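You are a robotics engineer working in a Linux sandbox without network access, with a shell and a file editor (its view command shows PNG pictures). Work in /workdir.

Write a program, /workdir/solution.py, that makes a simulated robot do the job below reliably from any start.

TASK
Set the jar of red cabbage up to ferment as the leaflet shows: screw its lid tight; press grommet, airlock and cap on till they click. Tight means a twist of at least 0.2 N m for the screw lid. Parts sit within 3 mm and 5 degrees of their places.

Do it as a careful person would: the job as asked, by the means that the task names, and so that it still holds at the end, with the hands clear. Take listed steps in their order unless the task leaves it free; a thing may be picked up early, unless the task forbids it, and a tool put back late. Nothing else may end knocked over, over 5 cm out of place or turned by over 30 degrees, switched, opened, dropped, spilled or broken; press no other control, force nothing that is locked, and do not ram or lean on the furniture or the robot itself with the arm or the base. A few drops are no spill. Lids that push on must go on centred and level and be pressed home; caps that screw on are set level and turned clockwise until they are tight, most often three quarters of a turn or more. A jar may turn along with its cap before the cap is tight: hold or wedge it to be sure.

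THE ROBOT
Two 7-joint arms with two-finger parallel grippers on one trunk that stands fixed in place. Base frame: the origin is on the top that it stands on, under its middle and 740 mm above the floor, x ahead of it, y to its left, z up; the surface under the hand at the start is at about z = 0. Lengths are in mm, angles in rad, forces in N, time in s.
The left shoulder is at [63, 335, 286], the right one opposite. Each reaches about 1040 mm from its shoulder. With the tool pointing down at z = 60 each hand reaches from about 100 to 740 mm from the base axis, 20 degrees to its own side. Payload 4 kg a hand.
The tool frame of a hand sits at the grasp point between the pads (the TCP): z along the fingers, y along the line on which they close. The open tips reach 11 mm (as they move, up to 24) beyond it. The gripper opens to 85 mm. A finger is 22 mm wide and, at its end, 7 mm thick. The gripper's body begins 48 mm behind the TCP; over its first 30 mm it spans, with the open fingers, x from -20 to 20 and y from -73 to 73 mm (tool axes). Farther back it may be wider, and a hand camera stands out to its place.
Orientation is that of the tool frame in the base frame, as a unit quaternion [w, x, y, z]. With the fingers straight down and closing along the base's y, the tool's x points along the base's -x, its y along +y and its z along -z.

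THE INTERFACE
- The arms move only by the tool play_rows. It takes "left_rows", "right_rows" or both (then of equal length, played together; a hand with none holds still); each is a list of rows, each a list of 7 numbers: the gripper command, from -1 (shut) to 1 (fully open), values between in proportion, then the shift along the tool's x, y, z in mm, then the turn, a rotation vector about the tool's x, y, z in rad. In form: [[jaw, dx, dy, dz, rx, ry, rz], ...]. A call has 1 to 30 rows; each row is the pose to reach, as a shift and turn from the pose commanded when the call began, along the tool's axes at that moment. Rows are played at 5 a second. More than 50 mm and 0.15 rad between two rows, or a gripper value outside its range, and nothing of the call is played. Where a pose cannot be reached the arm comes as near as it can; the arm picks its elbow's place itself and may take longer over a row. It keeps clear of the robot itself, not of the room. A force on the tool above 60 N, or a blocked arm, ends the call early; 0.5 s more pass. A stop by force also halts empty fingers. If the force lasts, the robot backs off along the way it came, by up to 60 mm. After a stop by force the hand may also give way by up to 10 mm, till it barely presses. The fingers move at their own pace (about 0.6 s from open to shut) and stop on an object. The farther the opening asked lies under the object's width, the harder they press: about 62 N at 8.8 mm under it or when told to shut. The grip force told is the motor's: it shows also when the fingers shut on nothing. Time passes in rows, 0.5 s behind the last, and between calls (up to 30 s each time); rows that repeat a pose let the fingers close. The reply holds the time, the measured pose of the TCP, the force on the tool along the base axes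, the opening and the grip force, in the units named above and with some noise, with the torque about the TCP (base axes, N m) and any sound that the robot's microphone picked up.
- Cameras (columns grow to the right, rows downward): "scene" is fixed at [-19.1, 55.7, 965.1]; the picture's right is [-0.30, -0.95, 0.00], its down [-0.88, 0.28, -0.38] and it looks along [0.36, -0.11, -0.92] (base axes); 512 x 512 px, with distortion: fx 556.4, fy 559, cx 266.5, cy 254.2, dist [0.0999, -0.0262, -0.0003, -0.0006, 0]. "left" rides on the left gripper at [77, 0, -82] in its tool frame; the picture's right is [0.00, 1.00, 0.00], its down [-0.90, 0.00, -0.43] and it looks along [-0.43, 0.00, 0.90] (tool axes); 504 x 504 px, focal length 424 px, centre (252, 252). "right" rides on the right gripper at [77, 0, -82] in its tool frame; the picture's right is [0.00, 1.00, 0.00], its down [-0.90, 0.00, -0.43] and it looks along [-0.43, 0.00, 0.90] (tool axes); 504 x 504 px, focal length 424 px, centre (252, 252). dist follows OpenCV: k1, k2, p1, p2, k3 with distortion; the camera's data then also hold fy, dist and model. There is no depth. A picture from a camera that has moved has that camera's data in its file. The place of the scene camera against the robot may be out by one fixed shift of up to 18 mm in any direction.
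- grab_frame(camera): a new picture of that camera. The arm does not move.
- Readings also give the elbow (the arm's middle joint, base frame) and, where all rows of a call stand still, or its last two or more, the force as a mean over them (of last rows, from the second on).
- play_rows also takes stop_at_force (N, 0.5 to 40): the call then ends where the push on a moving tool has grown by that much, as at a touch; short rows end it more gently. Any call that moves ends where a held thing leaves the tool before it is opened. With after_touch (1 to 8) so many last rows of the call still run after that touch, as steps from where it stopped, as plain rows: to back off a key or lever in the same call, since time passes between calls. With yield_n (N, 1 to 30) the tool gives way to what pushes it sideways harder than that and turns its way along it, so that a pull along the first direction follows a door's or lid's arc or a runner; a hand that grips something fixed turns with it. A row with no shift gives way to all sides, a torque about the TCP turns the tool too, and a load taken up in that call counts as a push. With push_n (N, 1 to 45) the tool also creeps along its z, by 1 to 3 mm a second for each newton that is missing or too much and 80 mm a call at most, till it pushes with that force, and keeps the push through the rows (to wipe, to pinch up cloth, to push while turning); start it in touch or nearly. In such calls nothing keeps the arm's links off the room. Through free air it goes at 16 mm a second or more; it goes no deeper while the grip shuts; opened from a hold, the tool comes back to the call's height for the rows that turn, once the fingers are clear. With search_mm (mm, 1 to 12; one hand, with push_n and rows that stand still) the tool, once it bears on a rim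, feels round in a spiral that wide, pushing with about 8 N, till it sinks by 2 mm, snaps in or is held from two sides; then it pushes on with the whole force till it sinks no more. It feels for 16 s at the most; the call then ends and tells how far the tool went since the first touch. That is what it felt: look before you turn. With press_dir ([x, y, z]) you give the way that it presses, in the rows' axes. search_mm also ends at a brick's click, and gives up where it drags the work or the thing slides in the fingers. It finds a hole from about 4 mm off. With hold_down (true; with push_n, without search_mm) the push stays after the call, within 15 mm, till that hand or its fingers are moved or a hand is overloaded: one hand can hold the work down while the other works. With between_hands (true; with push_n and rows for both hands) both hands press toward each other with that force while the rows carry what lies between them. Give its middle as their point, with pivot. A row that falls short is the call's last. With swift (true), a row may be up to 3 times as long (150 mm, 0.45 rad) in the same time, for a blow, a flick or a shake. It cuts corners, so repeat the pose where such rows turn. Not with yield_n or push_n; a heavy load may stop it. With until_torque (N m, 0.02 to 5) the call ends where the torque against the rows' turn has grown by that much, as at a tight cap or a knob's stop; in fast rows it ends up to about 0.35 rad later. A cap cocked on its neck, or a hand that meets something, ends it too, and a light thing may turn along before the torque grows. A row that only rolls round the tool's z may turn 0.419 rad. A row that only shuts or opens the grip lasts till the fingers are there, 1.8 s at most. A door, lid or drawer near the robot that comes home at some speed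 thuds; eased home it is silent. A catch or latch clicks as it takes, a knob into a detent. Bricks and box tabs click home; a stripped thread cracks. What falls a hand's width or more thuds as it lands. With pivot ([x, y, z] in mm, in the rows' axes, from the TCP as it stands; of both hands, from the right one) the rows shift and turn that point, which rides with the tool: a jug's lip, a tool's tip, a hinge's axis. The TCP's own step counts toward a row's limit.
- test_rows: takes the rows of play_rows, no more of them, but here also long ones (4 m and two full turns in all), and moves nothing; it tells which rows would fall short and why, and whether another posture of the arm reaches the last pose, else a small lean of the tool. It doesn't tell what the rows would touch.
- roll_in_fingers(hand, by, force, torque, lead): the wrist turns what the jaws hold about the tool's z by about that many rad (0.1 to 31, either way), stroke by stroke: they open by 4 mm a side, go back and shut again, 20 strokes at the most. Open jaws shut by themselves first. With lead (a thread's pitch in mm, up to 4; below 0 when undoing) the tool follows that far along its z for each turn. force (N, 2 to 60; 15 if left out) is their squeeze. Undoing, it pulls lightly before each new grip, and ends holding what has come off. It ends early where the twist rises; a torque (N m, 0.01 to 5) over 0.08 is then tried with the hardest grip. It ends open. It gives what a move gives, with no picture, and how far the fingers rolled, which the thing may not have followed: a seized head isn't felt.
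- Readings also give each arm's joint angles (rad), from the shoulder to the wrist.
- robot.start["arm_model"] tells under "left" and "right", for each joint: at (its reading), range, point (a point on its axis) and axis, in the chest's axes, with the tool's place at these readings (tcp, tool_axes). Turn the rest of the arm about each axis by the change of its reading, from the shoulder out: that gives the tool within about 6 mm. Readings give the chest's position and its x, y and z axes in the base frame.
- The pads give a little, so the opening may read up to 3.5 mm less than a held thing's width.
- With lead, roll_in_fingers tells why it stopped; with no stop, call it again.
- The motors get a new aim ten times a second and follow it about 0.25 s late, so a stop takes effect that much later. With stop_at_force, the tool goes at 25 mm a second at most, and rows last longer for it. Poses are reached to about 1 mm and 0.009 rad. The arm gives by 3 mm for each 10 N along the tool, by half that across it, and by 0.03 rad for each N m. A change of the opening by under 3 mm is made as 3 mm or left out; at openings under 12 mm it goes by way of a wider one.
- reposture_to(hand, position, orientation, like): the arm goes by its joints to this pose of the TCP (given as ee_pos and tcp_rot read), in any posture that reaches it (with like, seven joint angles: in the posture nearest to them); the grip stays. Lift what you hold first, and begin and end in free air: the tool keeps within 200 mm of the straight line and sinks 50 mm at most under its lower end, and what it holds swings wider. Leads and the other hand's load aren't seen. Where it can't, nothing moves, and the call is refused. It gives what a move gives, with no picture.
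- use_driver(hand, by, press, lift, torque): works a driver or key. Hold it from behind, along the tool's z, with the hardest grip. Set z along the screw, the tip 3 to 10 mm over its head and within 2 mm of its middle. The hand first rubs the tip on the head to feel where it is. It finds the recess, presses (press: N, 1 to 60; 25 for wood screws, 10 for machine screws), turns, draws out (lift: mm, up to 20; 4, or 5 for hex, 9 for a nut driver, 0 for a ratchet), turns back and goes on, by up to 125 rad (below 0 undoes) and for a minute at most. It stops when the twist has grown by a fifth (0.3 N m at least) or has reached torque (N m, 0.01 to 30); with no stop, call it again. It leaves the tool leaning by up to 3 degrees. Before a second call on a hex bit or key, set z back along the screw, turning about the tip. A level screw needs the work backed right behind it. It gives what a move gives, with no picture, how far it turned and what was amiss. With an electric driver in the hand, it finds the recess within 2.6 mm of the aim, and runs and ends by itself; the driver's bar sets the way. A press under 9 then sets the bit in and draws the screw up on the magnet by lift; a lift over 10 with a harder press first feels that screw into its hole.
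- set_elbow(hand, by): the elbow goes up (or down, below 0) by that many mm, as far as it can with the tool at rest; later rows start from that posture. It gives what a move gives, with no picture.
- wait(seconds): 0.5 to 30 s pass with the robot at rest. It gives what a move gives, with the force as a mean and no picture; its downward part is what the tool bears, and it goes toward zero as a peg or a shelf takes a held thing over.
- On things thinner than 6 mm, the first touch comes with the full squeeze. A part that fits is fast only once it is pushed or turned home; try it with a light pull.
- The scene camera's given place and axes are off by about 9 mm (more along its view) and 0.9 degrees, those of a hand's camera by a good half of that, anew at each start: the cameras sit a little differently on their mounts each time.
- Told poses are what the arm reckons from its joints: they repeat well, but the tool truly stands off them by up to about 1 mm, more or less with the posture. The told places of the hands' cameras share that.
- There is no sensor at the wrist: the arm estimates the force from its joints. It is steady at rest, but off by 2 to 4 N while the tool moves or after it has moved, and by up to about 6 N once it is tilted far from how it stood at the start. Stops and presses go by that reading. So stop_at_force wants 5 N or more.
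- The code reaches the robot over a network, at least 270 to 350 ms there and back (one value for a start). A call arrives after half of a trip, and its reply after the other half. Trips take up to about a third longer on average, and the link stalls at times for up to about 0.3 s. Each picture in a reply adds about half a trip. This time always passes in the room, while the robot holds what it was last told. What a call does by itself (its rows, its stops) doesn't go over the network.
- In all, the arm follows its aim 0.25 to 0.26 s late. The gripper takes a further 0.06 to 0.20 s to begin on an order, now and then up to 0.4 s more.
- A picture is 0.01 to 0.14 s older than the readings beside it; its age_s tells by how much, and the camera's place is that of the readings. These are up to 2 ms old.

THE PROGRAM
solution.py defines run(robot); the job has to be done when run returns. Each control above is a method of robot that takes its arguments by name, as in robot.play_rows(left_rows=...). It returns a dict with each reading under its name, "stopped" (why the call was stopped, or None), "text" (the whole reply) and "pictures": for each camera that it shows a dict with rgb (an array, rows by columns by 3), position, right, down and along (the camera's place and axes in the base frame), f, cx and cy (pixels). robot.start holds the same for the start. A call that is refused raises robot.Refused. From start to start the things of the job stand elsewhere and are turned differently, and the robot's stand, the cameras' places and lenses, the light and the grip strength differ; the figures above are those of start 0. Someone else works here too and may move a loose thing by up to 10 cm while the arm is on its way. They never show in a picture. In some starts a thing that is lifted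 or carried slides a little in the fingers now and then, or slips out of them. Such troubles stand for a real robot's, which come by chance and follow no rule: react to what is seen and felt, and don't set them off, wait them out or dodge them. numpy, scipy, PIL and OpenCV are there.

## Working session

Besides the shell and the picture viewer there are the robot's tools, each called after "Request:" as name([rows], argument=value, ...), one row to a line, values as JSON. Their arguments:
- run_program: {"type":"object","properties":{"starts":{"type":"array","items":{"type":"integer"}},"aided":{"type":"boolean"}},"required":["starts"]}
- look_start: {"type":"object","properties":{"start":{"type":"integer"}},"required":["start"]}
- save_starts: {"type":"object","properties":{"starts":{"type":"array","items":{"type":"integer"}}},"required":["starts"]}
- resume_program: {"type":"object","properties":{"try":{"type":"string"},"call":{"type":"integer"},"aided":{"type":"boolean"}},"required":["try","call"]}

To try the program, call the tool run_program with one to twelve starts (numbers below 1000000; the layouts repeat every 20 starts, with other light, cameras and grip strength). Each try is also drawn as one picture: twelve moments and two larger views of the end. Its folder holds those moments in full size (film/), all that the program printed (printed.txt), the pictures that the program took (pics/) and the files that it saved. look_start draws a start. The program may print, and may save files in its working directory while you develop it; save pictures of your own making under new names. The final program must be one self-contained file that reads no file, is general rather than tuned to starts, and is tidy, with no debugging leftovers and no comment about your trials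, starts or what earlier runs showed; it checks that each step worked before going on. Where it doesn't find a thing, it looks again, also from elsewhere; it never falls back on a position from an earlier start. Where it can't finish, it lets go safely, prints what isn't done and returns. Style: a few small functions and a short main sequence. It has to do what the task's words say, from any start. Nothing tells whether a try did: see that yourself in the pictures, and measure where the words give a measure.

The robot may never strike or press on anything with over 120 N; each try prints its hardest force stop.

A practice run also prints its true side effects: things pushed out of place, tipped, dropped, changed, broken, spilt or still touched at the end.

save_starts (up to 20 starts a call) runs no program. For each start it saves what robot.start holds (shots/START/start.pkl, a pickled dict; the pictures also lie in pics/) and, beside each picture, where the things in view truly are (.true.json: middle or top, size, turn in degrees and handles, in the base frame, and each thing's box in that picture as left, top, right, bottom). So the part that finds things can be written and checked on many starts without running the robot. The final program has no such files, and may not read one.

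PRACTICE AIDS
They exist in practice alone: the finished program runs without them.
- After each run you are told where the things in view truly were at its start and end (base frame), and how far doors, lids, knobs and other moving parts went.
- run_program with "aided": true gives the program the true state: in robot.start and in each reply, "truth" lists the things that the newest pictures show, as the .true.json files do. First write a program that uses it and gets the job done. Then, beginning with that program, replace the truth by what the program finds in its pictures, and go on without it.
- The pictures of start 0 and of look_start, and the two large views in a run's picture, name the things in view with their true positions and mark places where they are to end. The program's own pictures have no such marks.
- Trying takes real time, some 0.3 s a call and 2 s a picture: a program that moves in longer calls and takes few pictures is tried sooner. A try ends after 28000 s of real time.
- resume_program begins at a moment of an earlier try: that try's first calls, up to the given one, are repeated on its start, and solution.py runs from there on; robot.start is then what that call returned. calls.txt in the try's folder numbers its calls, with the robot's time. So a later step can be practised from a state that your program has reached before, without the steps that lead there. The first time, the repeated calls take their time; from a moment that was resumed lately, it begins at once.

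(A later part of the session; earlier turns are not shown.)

View /workdir/tmp/sc0.png

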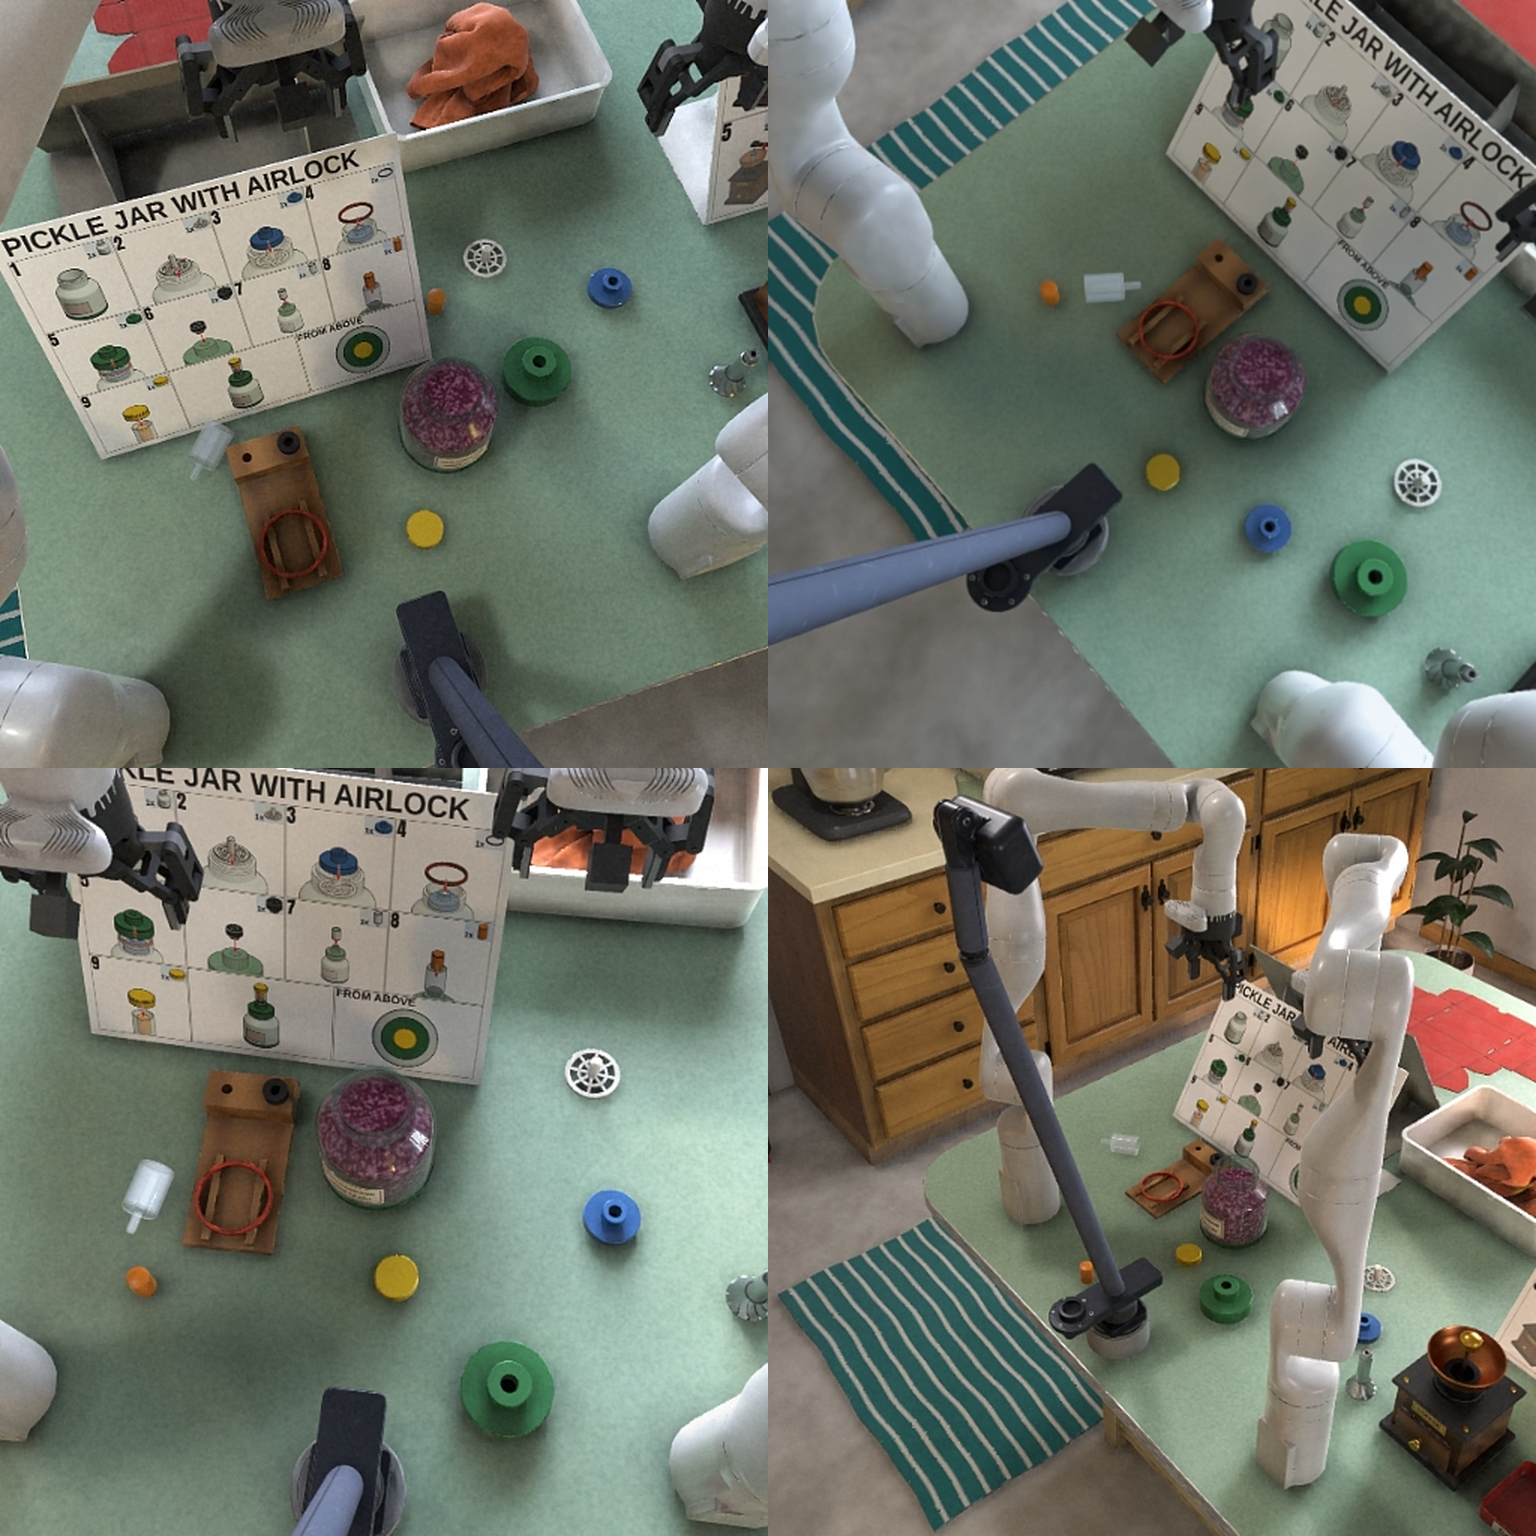

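View /workdir/tmp/sc1.png

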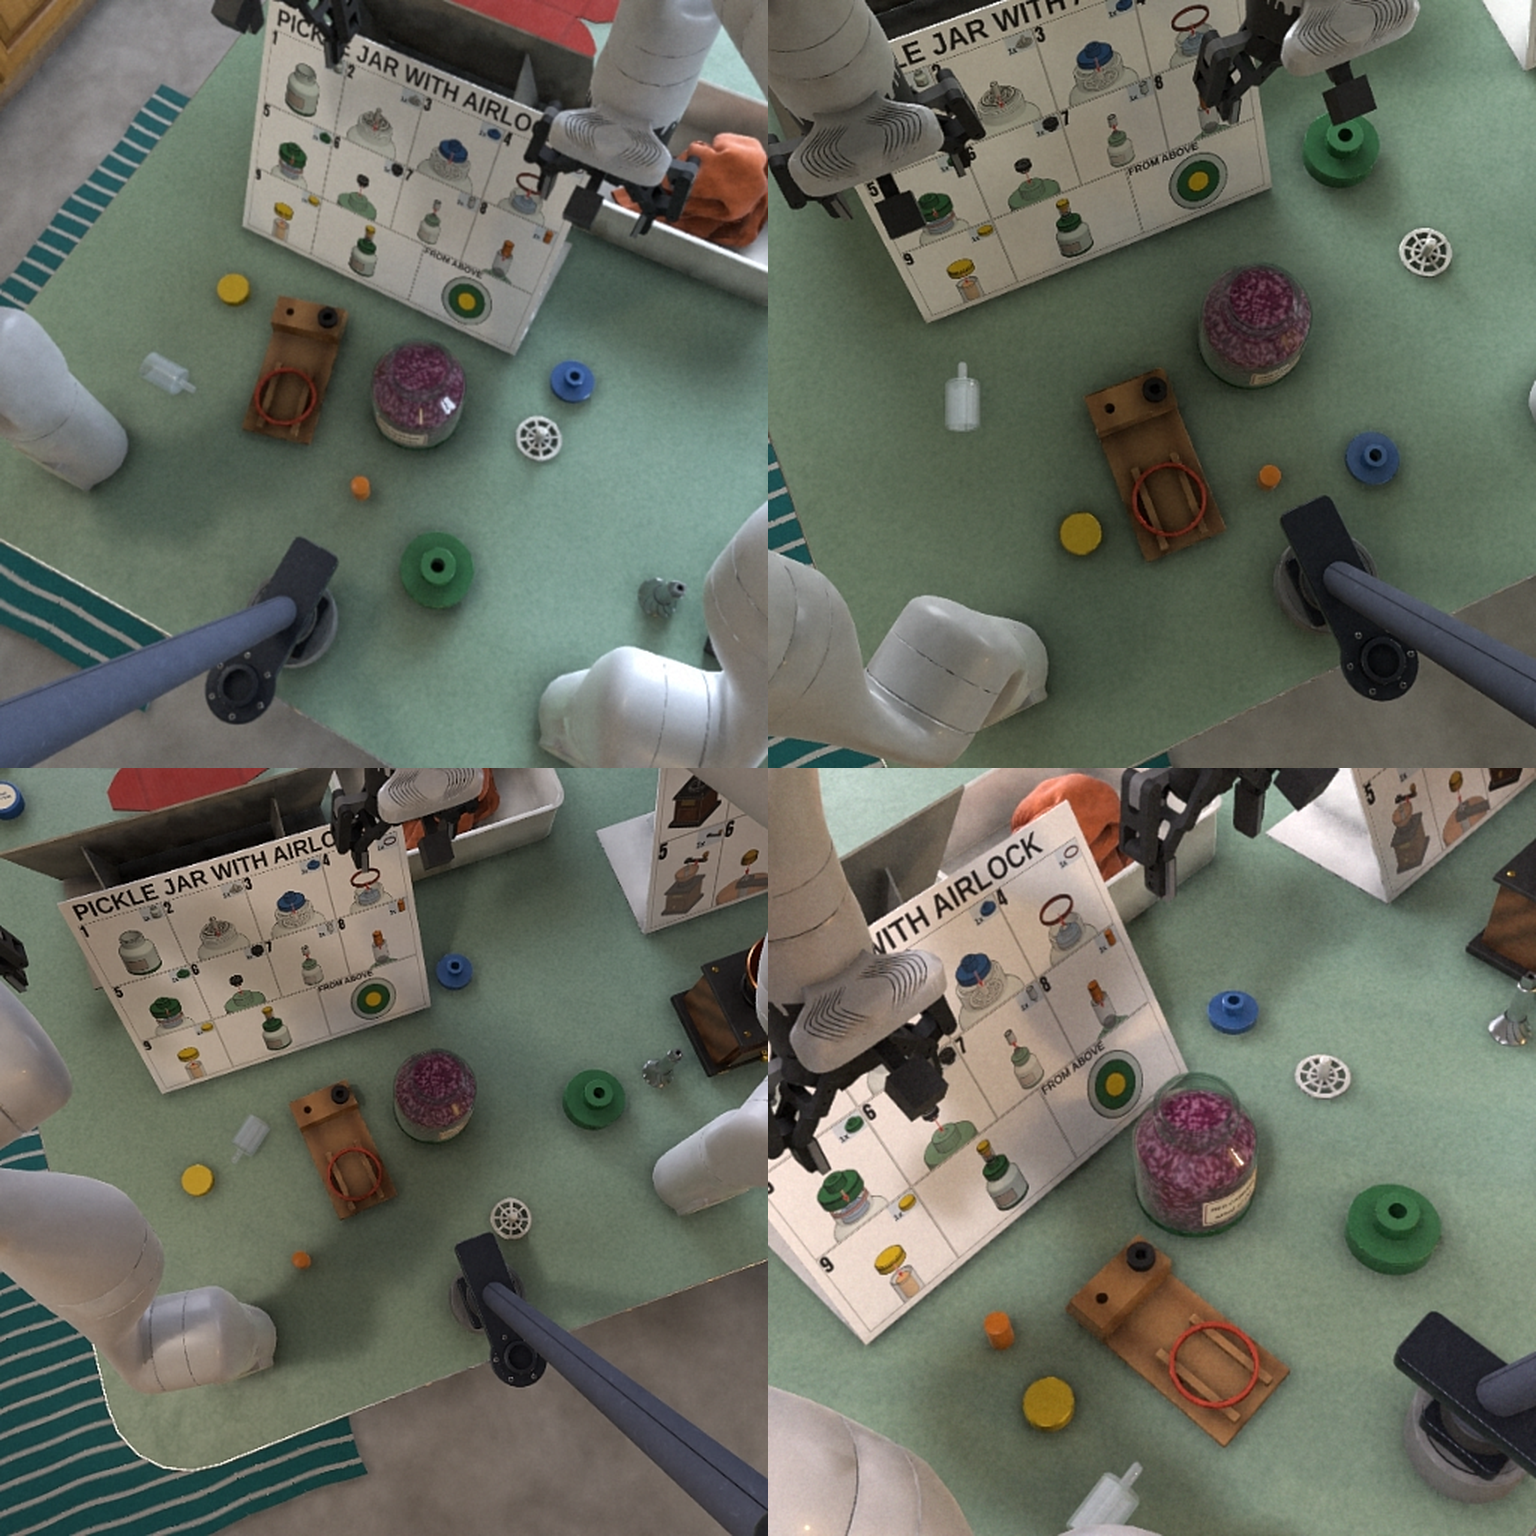

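View /workdir/tmp/sc2.png

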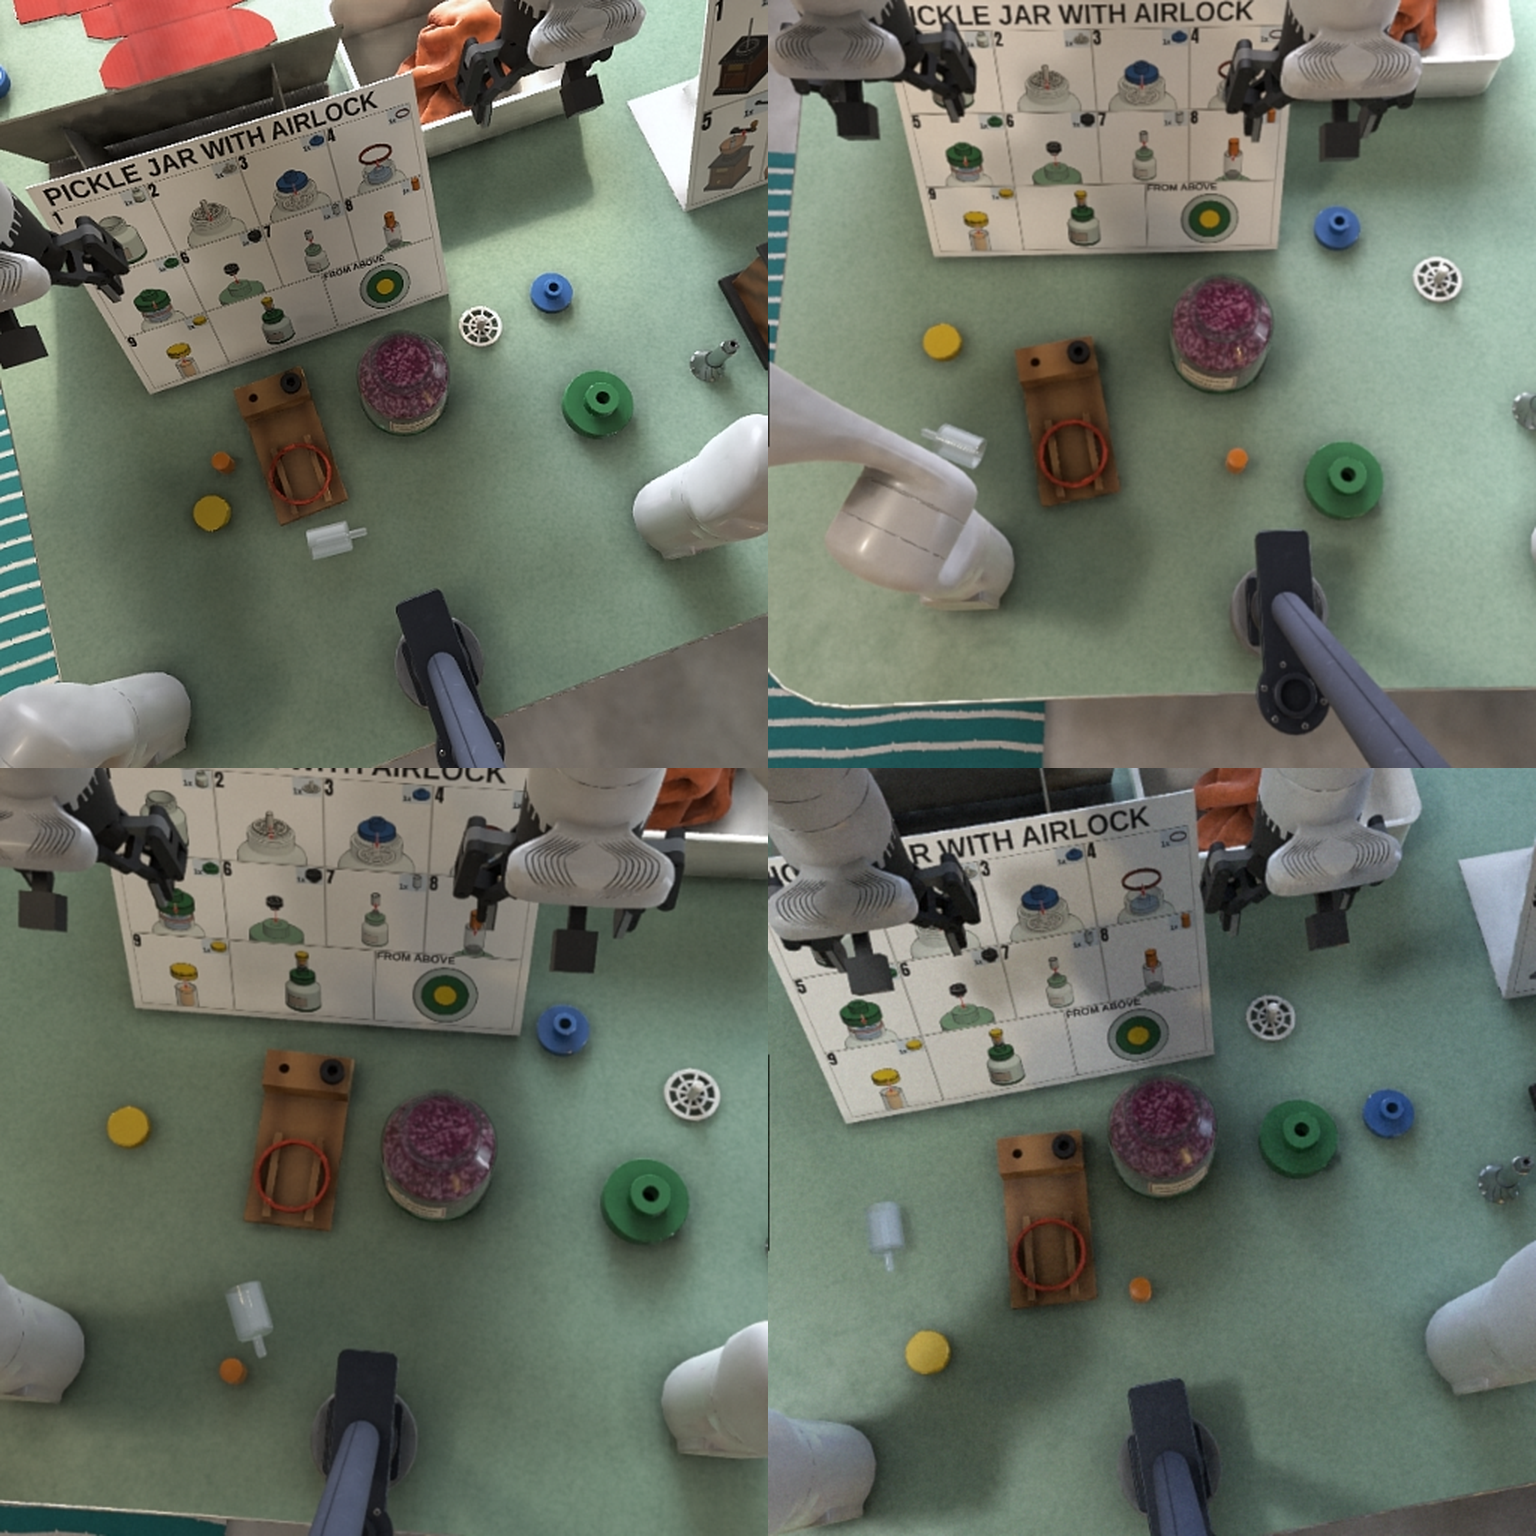

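View /workdir/tmp/sc3.png

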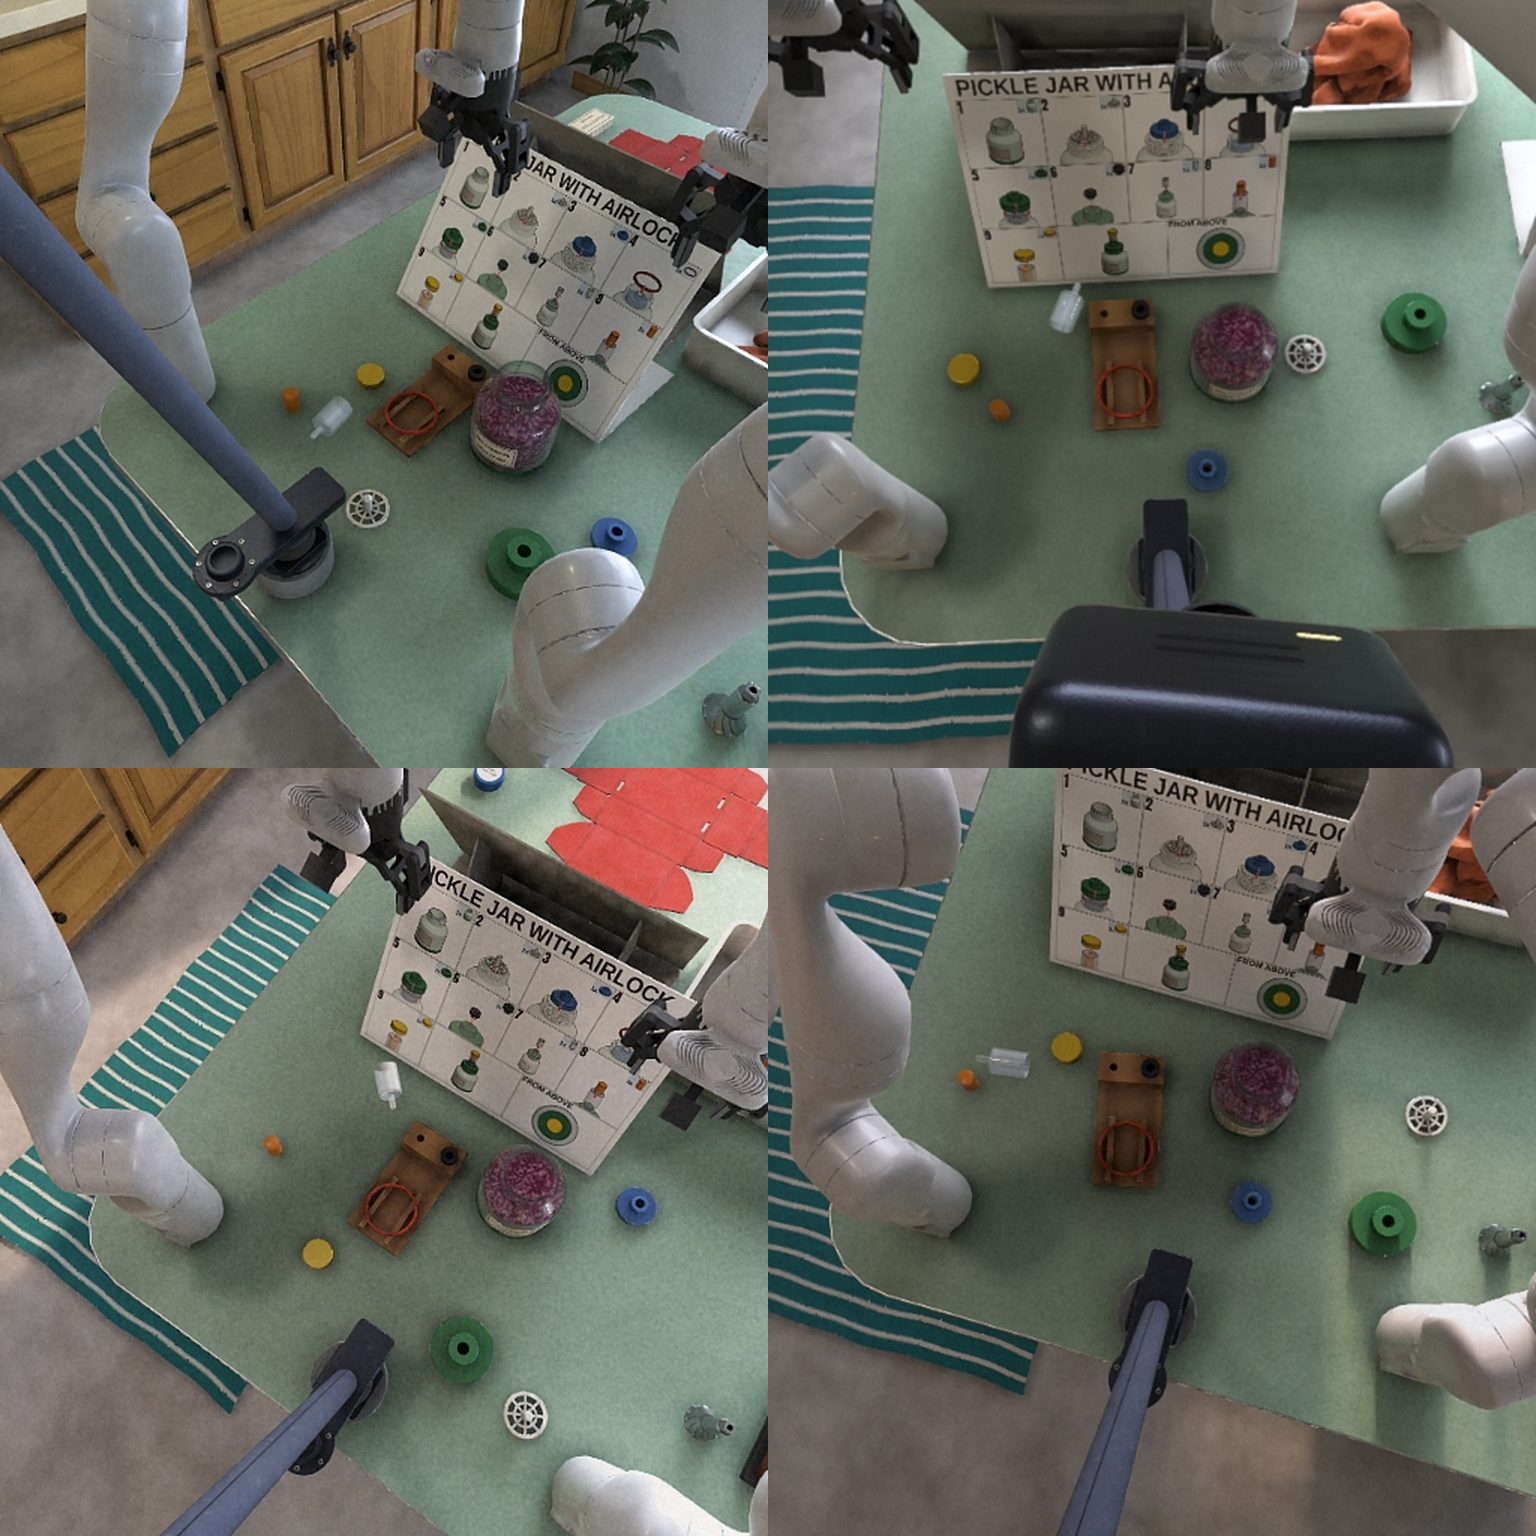

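View /workdir/tmp/sc4.png

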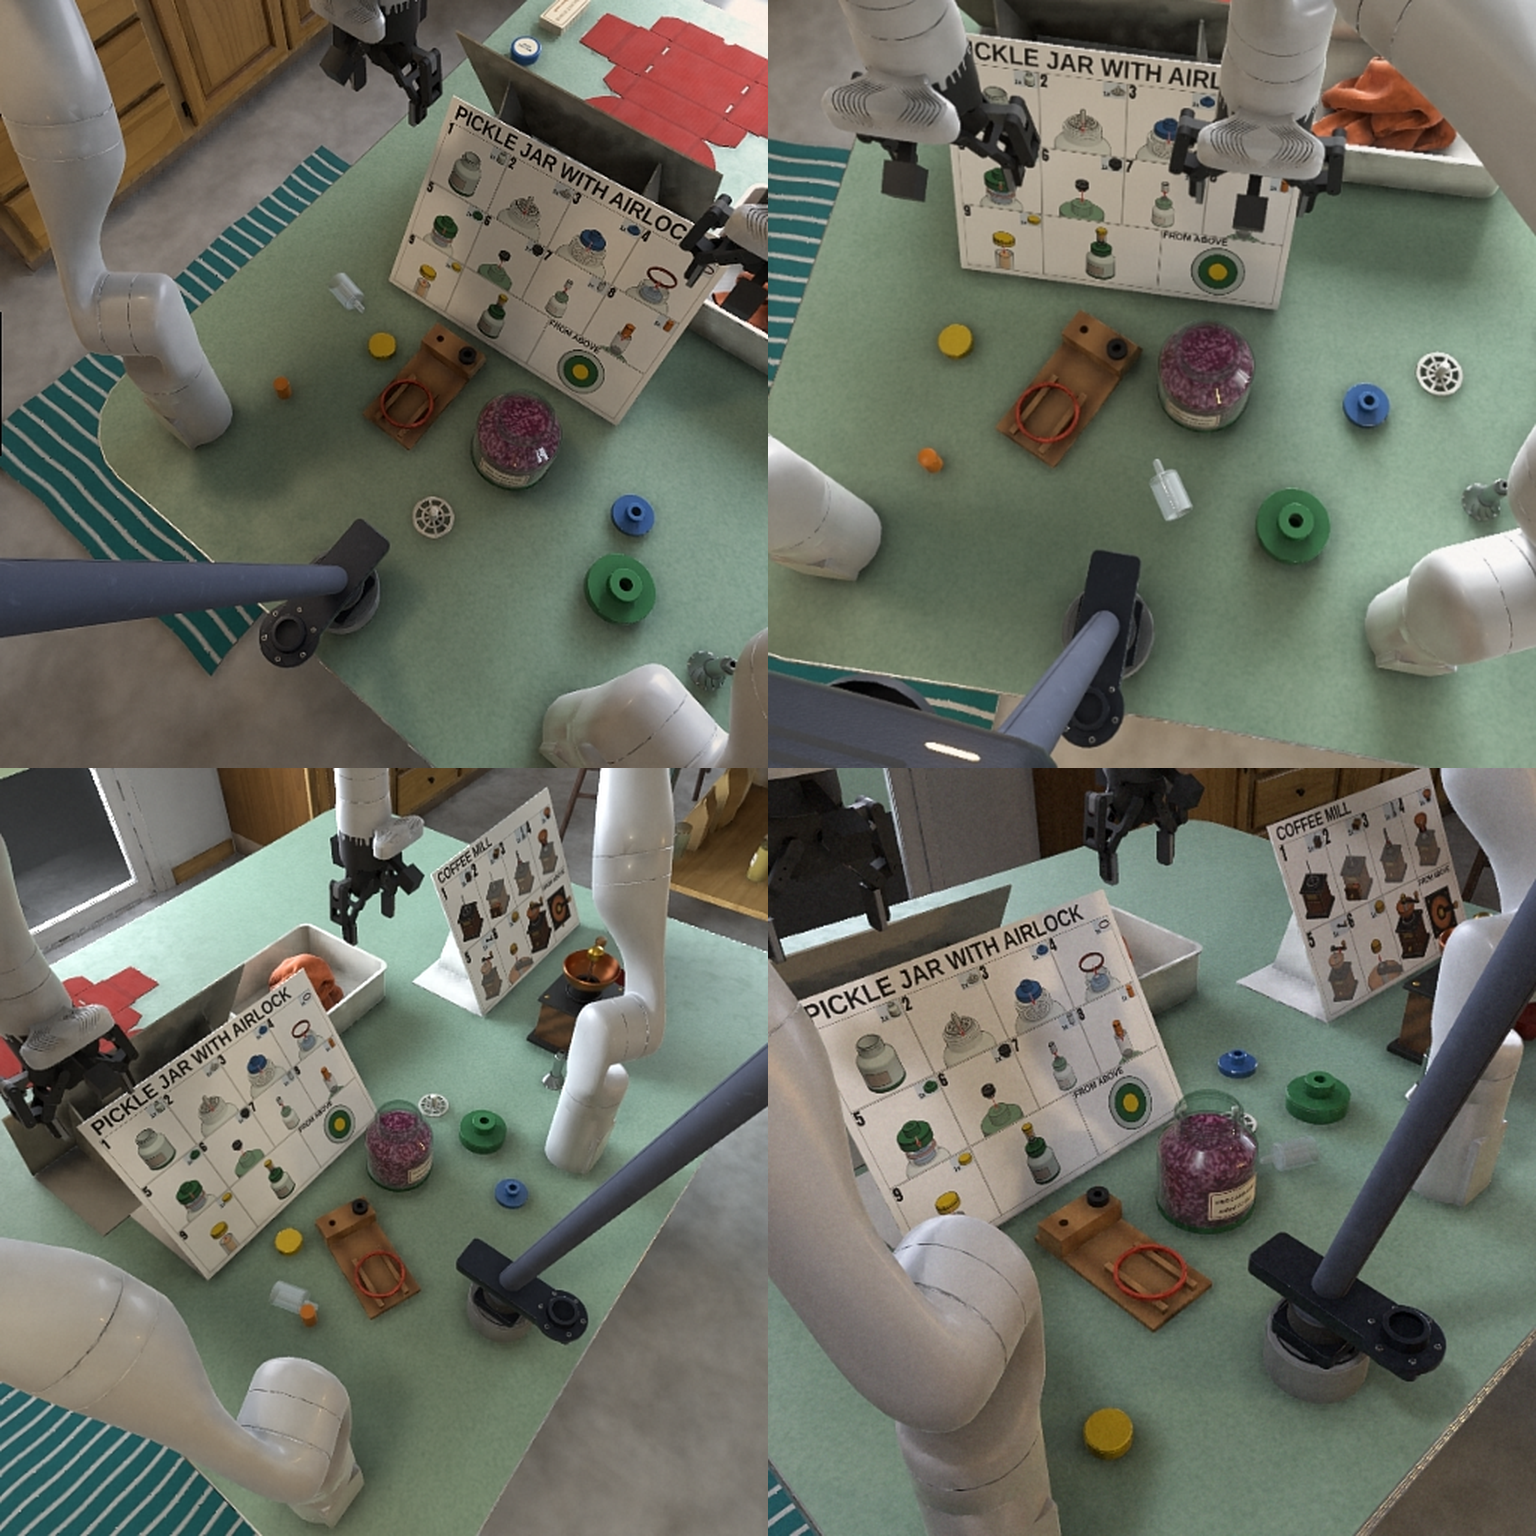

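```bash
cd /workdir && cat > tmp/tab.py <<'E'
import json,pickle,glob,collections
import numpy as np
T=collections.defaultdict(dict)
for s in range(20):
    for c in ('scene','left','right'):
        for t in json.load(open(f'shots/{s}/pics/000_{c}.true.json'))['things']:
            n=t['name']
            if n=='leaflet': n+= '_a' if (t['centre'][0]<600 and t['centre'][1]>-200) else '_b' if t['centre'][1]>-200 else '_c'
            T[n][s]=t
for n,d in T.items():
    print(n, set(tuple(t['size']) for t in d.values()), set(tuple(t['foot_top_z']) for t in d.values()), set(k for t in d.values() for k in t)-{'name','centre','size','yaw','tilt','foot_top_z','box'})
    print('   ',' '.join(f"{s}:({t['centre'][0]:.0f},{t['centre'][1]:.0f},{t['yaw']:.0f})" for s,t in d.items()))
for s in range(20):
    st=pickle.load(open(f'shots/{s}/start.pkl','rb'))
    print(s,st['left_ee_pos'],st['right_ee_pos'],st['chest position'],st['pictures']['scene']['position'],st['pictures']['left']['f'],st['pictures']['left']['rgb'].shape,st['arm_model']['left']['point'][0], st['left_joint angles'], st['right_joint angles'])
E
python3 tmp/tab.py
```

```text
jar of red cabbage {(116.0, 116.0, 140.0)} {(0.0, 140.0)} set()
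    0:(268,-102,-90) 1:(280,-29,-88) 2:(325,14,-111) 3:(301,64,-95) 4:(297,-6,-87) 5:(269,-46,-83) 6:(284,-27,-68) 7:(332,-30,-96) 8:(321,-73,-92) 9:(306,48,-110) 10:(277,-50,-114) 11:(326,-54,-81) 12:(332,-77,-84) 13:(278,-98,-90) 14:(340,-56,-75) 15:(318,-42,-92) 16:(302,-60,-74) 17:(309,-63,-100) 18:(285,-114,-90) 19:(231,-90,-99)
press grid {(58.0, 58.0, 31.0)} {(0.0, 31.0)} set()
    0:(478,-232,173) 1:(355,-247,-90) 2:(445,-201,171) 3:(403,-177,-14) 4:(333,-161,-104) 5:(280,-270,141) 6:(90,-75,-113) 7:(327,-224,162) 8:(373,-202,-74) 9:(387,-221,-110) 10:(379,-315,-102) 11:(462,-209,-41) 12:(114,-13,24) 13:(291,-205,-93) 14:(96,-217,29) 15:(363,-284,-21) 16:(155,-31,-132) 17:(376,-354,-65) 18:(319,-265,-62) 19:(308,-229,4)
stoneware weight {(56.0, 56.0, 25.0)} {(0.0, 25.0)} set()
    0:(384,-371,63) 1:(181,-161,-171) 2:(285,-226,79) 3:(305,-236,117) 4:(422,-168,27) 5:(95,-106,-92) 6:(473,-133,-168) 7:(454,-225,5) 8:(384,-309,98) 9:(458,-105,-165) 10:(441,-176,177) 11:(320,-312,-94) 12:(308,-264,-128) 13:(127,-58,61) 14:(428,-205,-98) 15:(176,-82,8) 16:(330,-241,-6) 17:(318,-266,-82) 18:(95,-184,174) 19:(400,-336,64)
sealing ring {(77.0, 77.0, 6.0)} {(16.0, 23.0)} set()
    0:(186,112,-90) 1:(260,100,-90) 2:(260,150,-90) 3:(256,210,-89) 4:(227,146,-76) 5:(141,109,-93) 6:(222,114,-85) 7:(191,99,-89) 8:(262,86,-89) 9:(179,219,-80) 10:(253,97,-92) 11:(229,86,-94) 12:(260,50,-90) 13:(238,49,-88) 14:(222,86,-91) 15:(197,103,-77) 16:(260,100,-90) 17:(242,122,-115) 18:(174,75,-111) 19:(183,47,-89)
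float {(22.0, 22.0, 34.0)} {(0.0, 34.0)} set()
    0:(430,-145,-90) 1:(182,239,13) 2:(166,223,-128) 3:(30,125,179) 4:(167,5,109) 5:(119,5,100) 6:(132,222,87) 7:(351,204,-148) 8:(308,173,-101) 9:(165,34,164) 10:(54,133,-127) 11:(174,-2,116) 12:(153,191,-82) 13:(216,220,-10) 14:(204,287,165) 15:(227,341,-160) 16:(164,260,156) 17:(162,248,-125) 18:(215,189,47)
screw lid {(86.0, 86.0, 44.0)} {(0.0, 44.0)} set()
    0:(301,-233,-8) 1:(226,-281,58) 2:(104,-133,-109) 3:(173,-60,178) 4:(125,-120,72) 5:(430,-237,81) 6:(211,-251,170) 7:(161,-118,-126) 8:(218,-301,-82) 9:(141,-84,-75) 10:(255,-264,-129) 11:(308,-203,-34) 12:(193,-205,80) 13:(329,-359,-29) 14:(117,-102,103) 15:(197,-258,76) 16:(232,-277,-178) 17:(152,-191,98) 18:(206,-262,-153) 19:(260,-343,76)
grommet {(26.0, 25.0, 18.0)} {(27.0, 45.0)} set()
    0:(296,86,-90) 1:(370,73,-90) 2:(370,123,-90) 3:(367,185,-89) 4:(340,147,-76) 5:(250,77,-93) 6:(334,97,-85) 7:(302,75,-89) 8:(372,61,-89) 9:(292,211,-80) 10:(362,66,-92) 11:(337,52,-94) 12:(370,23,-90) 13:(349,26,-88) 14:(331,57,-91) 15:(310,101,-77) 16:(370,73,-90) 17:(330,50,-115) 18:(267,11,-111) 19:(294,22,-89)
airlock cup {(36.0, 36.0, 71.0)} {(0.0, 36.0), (-3.0, 39.0), (-1.0, 37.0)} set()
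    0:(321,183,48) 1:(247,191,142) 2:(249,238,-10) 3:(272,357,-53) 4:(183,288,88) 5:(335,265,159) 6:(319,245,-50) 7:(174,239,97) 8:(171,66,84) 9:(195,357,-113) 10:(102,121,23) 11:(278,252,2) 12:(165,123,10) 13:(369,127,158) 14:(379,196,45) 15:(266,305,-82) 16:(349,287,77) 17:(174,-38,-147) 18:(247,183,-73) 19:(208,-212,-115)
airlock cap {(43.0, 43.0, 15.0)} {(0.0, 15.0)} set()
    0:(156,-37,179) 1:(134,-26,-89) 2:(200,-19,-127) 3:(192,56,24) 4:(331,289,153) 5:(148,207,-48) 6:(290,326,-120) 7:(273,218,98) 8:(255,205,87) 9:(319,374,43) 10:(295,275,13) 11:(154,222,166) 12:(272,148,-20) 13:(280,273,170) 14:(112,138,95) 15:(314,226,-90) 16:(315,193,69) 17:(321,258,-10) 18:(329,118,-32) 19:(77,200,112)
leaflet_a {(420.0, 193.0, 265.0)} {(0.0, 265.0)} set()
    0:(454,94,-90) 1:(529,80,-90) 2:(521,122,-92) 3:(518,166,-88) 4:(518,123,-90) 5:(523,61,-91) 6:(529,130,-90) 7:(529,80,-90) 8:(529,30,-90) 9:(529,180,-90) 10:(529,80,-90) 11:(520,78,-89) 12:(521,42,-92) 13:(507,38,-88) 14:(529,80,-90) 15:(529,80,-90) 16:(519,57,-88) 17:(525,68,-89) 18:(479,30,-90) 19:(467,4,-88)
new burr {(44.0, 44.0, 82.0)} {(0.0, 82.0)} set()
    0:(220,-460,-90) 2:(220,-360,-90) 8:(220,-460,-90) 11:(220,-410,-90) 12:(220,-460,-90)
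coffee mill {(136.0, 136.0, 206.0)} {(0.0, 206.0)} set()
    0:(255,-590,-90)
leaflet_b {(420.0, 193.0, 265.0)} {(0.0, 265.0)} set()
    0:(721,80,90) 1:(721,130,90) 2:(721,180,90) 3:(721,230,90) 4:(721,180,90) 5:(721,130,90) 6:(721,180,90) 7:(721,130,90) 8:(721,80,90) 9:(721,230,90) 10:(721,130,90) 11:(721,130,90) 12:(721,80,90) 13:(721,80,90) 14:(721,130,90) 16:(721,130,90) 18:(671,80,90) 19:(671,80,90)
drying rest {(90.0, 190.0, 34.0)} {(0.0, 34.0)} set()
    0:(231,113,-90) 1:(305,100,-90) 2:(305,150,-90) 3:(301,211,-89) 4:(271,157,-76) 5:(186,107,-93) 6:(267,118,-85) 7:(236,100,-89) 8:(307,87,-89) 9:(223,227,-80) 10:(298,95,-92) 11:(274,83,-94) 12:(305,50,-90) 13:(283,51,-88) 14:(267,85,-91) 15:(241,113,-77) 16:(305,100,-90) 17:(283,102,-115) 18:(216,59,-111) 19:(228,48,-89)
knurled nut {(28.0, 28.0, 18.0)} {(196.0, 214.0)} set()
    3:(255,-440,-90) 18:(205,-590,-90)Traceback (most recent call last):
  File "/workdir/tmp/tab.py", line 11, in <module>
    print(n, set(tuple(t['size']) for t in d.values()), set(tuple(t['foot_top_z']) for t in d.values()), set(k for t in d.values() for k in t)-{'name','centre','size','yaw','tilt','foot_top_z','box'})
             ~~~^^^^^^^^^^^^^^^^^^^^^^^^^^^^^^^^^^^^^^
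  File "/workdir/tmp/tab.py", line 11, in <genexpr>
    print(n, set(tuple(t['size']) for t in d.values()), set(tuple(t['foot_top_z']) for t in d.values()), set(k for t in d.values() for k in t)-{'name','centre','size','yaw','tilt','foot_top_z','box'})
                       ~^^^^^^^^
KeyError: 'size'
```

Request:
look_start(start=2)

```text
clock: 0.0
left_ee_pos: [400.9, 225.4, 289.0]
left_tcp_rot: [0.0, -0.001, 1.0, 0.0]
left_contact_force: [0.0, 0.0, 0.0]
left_ft_torque: [0.0, 0.0, 0.0]
left_gripper_width: 85.1
left_grasp_force: 0.0
left_joint angles: [-0.283, 0.201, -0.693, 1.747, 0.134, 1.243, 2.698]
left_elbow: [134.0, 359.1, 699.1]
right_ee_pos: [438.6, -138.5, 345.6]
right_tcp_rot: [0.0, 0.0, 1.0, 0.0]
right_contact_force: [0.0, 0.0, 0.0]
right_ft_torque: [0.0, 0.0, 0.0]
right_gripper_width: 85.1
right_grasp_force: 0.0
right_joint angles: [-0.024, 0.347, -0.712, 1.4, 0.225, 1.477, 2.463]
right_elbow: [199.0, -339.8, 683.0]
chest position: [-0.0, -0.1, 285.8]
chest axes: [[1.0, 0.0004, 0.0], [-0.0004, 1.0, 0.0], [0.0, 0.0, 1.0]]
pictures: runs/002_start2/pics/000_scene.png, runs/002_start2/pics/000_right.png, runs/002_start2/pics/000_left.png
```

```bash
cd /workdir && sed -i "s/t\['size'\]/t.get('size',())/; s/t\['foot_top_z'\]/t.get('foot_top_z',())/; s/^    print('   '/    if 'centre' in list(d.values())[0] and 'yaw' in list(d.values())[0]: print('   '/" tmp/tab.py && python3 tmp/tab.py | tail -n +31
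```

```text
orange t-shirt {()} {()} {'neck', 'corners', 'lies_open', 'own_corners', 'top_z'}
enamel basin {(310.0, 240.0, 80.0)} {(0.0, 80.0)} set()
    4:(760,-210,90) 8:(760,-310,90) 11:(760,-260,90) 18:(710,-310,90) 19:(710,-310,90)
copper hopper {(101.0, 98.0, 62.0)} {(113.0, 176.0)} set()
    18:(205,-590,-90)
0 [459.8, 4.6, 393.3] [388.8, -379.3, 338.8] [0.1, -0.1, 285.9] [-19.1  55.7 965.1] 424.0 (504, 504, 3) [60.0, 330.0, -128.3] [0.492, 0.541, -0.41, 0.892, 0.209, 1.744, 2.328] [1.859, -0.667, 1.237, 1.726, 0.627, 1.649, 2.498]
1 [407.4, 213.1, 296.4] [428.5, -167.0, 372.4] [-0.1, -0.0, 285.9] [   2.9 -129.1 1004.7] 424.0 (504, 504, 3) [60.0, 330.0, -128.3] [-0.147, 0.201, -0.565, 1.705, 0.113, 1.267, 2.697] [-0.049, 0.269, -0.628, 1.389, 0.157, 1.536, 2.569]
2 [400.9, 225.4, 289.0] [438.6, -138.5, 345.6] [-0.0, -0.1, 285.8] [-76.5 -35.9 986.2] 424.0 (504, 504, 3) [60.0, 330.0, -128.3] [-0.283, 0.201, -0.693, 1.747, 0.134, 1.243, 2.698] [-0.024, 0.347, -0.712, 1.4, 0.225, 1.477, 2.463]
3 [448.6, 306.6, 321.5] [369.9, -67.2, 388.0] [-0.0, 0.0, 285.7] [-630.5 -898.4 1288.7] 424.0 (504, 504, 3) [60.0, 330.0, -128.3] [-0.597, 0.302, -0.878, 1.571, 0.239, 1.379, 2.838] [0.67, 0.222, -0.04, 1.346, 0.009, 1.574, 2.433]
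4 [486.2, 242.3, 327.7] [446.2, -108.4, 323.8] [-0.1, -0.1, 285.9] [ -32.6 -137.3  977.3] 424.0 (504, 504, 3) [60.0, 330.0, -128.3] [-0.326, 0.403, -0.798, 1.41, 0.288, 1.445, 2.676] [0.185, 0.372, -0.494, 1.391, 0.173, 1.424, 2.464]
5 [404.7, 218.5, 344.4] [365.3, -89.5, 332.5] [0.0, 0.0, 285.7] [  -7.5  179.6 1038.3] 424.0 (504, 504, 3) [60.0, 330.0, -128.3] [-0.616, 0.321, -1.241, 1.58, 0.305, 1.459, 2.499] [0.408, 0.208, -0.321, 1.553, 0.066, 1.391, 2.407]
6 [473.4, 434.3, 313.0] [458.2, -41.0, 366.8] [-0.1, 0.1, 285.8] [  -7.4  154.3 1071. ] 424.0 (504, 504, 3) [60.0, 330.0, -128.3] [0.169, 0.307, 0.579, 1.513, -0.171, 1.374, -2.719] [0.503, 0.447, -0.216, 1.101, 0.093, 1.602, 2.445]
7 [405.9, 216.3, 295.3] [368.8, -77.0, 361.1] [0.2, 0.0, 285.8] [-37.8 372.2 855.4] 424.0 (504, 504, 3) [60.0, 330.0, -128.3] [-0.646, 0.522, -1.463, 1.7, 0.527, 1.405, 2.244] [0.464, 0.22, -0.283, 1.445, 0.063, 1.485, 2.395]
8 [406.8, 214.0, 335.5] [476.6, -261.4, 312.5] [-0.1, 0.2, 285.9] [ 47.7  38.2 951.8] 424.0 (504, 504, 3) [60.0, 330.0, -128.3] [-0.651, 0.485, -1.484, 1.593, 0.483, 1.51, 2.29] [-0.609, 0.581, -1.311, 1.487, 0.562, 1.499, 2.443]
9 [422.8, 341.8, 319.4] [376.1, -12.9, 353.6] [0.1, -0.1, 285.9] [ -77.2  126.5 1010. ] 424.0 (504, 504, 3) [60.0, 330.0, -128.3] [2.026, -0.579, 1.466, 1.7, 0.578, 1.518, 2.527] [0.777, 0.323, -0.012, 1.316, 0.003, 1.501, 2.354]
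10 [396.5, 231.1, 319.5] [357.2, -118.1, 391.4] [0.1, -0.2, 285.9] [ -21.3  -46.4 1071.3] 424.0 (504, 504, 3) [60.0, 330.0, -128.3] [-0.056, 0.127, -0.384, 1.693, 0.049, 1.332, 2.805] [0.22, 0.147, -0.473, 1.447, 0.066, 1.564, 2.454]
11 [436.1, 145.7, 309.6] [423.9, -179.2, 291.2] [0.3, 0.2, 285.9] [1.15e+01 6.00e-01 9.99e+02] 424.0 (504, 504, 3) [60.0, 330.0, -128.3] [0.051, 0.323, -0.555, 1.515, 0.171, 1.353, 2.52] [-0.251, 0.337, -0.867, 1.632, 0.265, 1.295, 2.478]
12 [442.4, 126.1, 293.3] [399.7, -227.8, 362.5] [0.1, 0.1, 285.7] [-202.6 -381.2  839.3] 424.0 (504, 504, 3) [60.0, 330.0, -128.3] [0.093, 0.368, -0.565, 1.511, 0.201, 1.318, 2.457] [-0.702, 0.321, -1.332, 1.548, 0.312, 1.517, 2.506]
13 [453.4, 299.1, 382.7] [451.0, -89.3, 312.4] [0.1, 0.1, 285.8] [ -97.7   25.  1074.9] 424.0 (504, 504, 3) [60.0, 330.0, -128.3] [-0.731, 0.424, -1.264, 1.374, 0.405, 1.628, 2.662] [0.278, 0.396, -0.412, 1.379, 0.157, 1.396, 2.454]
14 [469.2, 275.0, 328.5] [440.5, -131.9, 330.4] [0.0, -0.1, 286.0] [  37.   -67.8 1002.9] 424.0 (504, 504, 3) [60.0, 330.0, -128.3] [-0.56, 0.415, -1.037, 1.477, 0.358, 1.454, 2.662] [-0.009, 0.367, -0.712, 1.426, 0.237, 1.438, 2.44]
15 [472.2, 444.7, 327.3] [368.6, -74.6, 389.4] [0.1, -0.1, 285.8] [ -11.3    4.2 1084.4] 424.0 (504, 504, 3) [60.0, 330.0, -128.3] [0.504, 0.445, 1.206, 1.484, -0.415, 1.496, -2.442] [0.625, 0.209, -0.08, 1.358, 0.016, 1.574, 2.435]
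16 [457.9, 292.1, 326.6] [423.2, -180.1, 377.3] [-0.0, -0.1, 285.8] [ -75.3 -166.7  980.7] 424.0 (504, 504, 3) [60.0, 330.0, -128.3] [-0.672, 0.412, -1.124, 1.52, 0.37, 1.443, 2.677] [-0.222, 0.276, -0.829, 1.403, 0.202, 1.548, 2.548]
17 [335.3, 171.5, 384.5] [366.6, -83.6, 356.7] [-0.1, -0.1, 285.9] [ -77.5  -75.6 1040.9] 424.0 (504, 504, 3) [60.0, 330.0, -128.3] [0.461, 0.009, -0.059, 1.602, 0.002, 1.531, 2.621] [0.41, 0.213, -0.335, 1.471, 0.07, 1.47, 2.396]
18 [497.7, 219.4, 312.9] [468.1, -275.2, 322.9] [-0.1, 0.2, 285.6] [-107.9  363.4  900.5] 424.0 (504, 504, 3) [60.0, 330.0, -128.3] [-0.421, 0.597, -1.187, 1.389, 0.55, 1.513, 2.41] [-0.618, 0.466, -1.161, 1.494, 0.428, 1.461, 2.594]
19 [415.8, 196.7, 369.0] [491.7, -232.3, 298.2] [0.0, -0.2, 286.0] [-269.6  490.2  691. ] 424.0 (504, 504, 3) [60.0, 330.0, -128.3] [-0.545, 0.45, -1.4, 1.459, 0.443, 1.597, 2.318] [-0.456, 0.562, -1.136, 1.459, 0.511, 1.442, 2.456]
```

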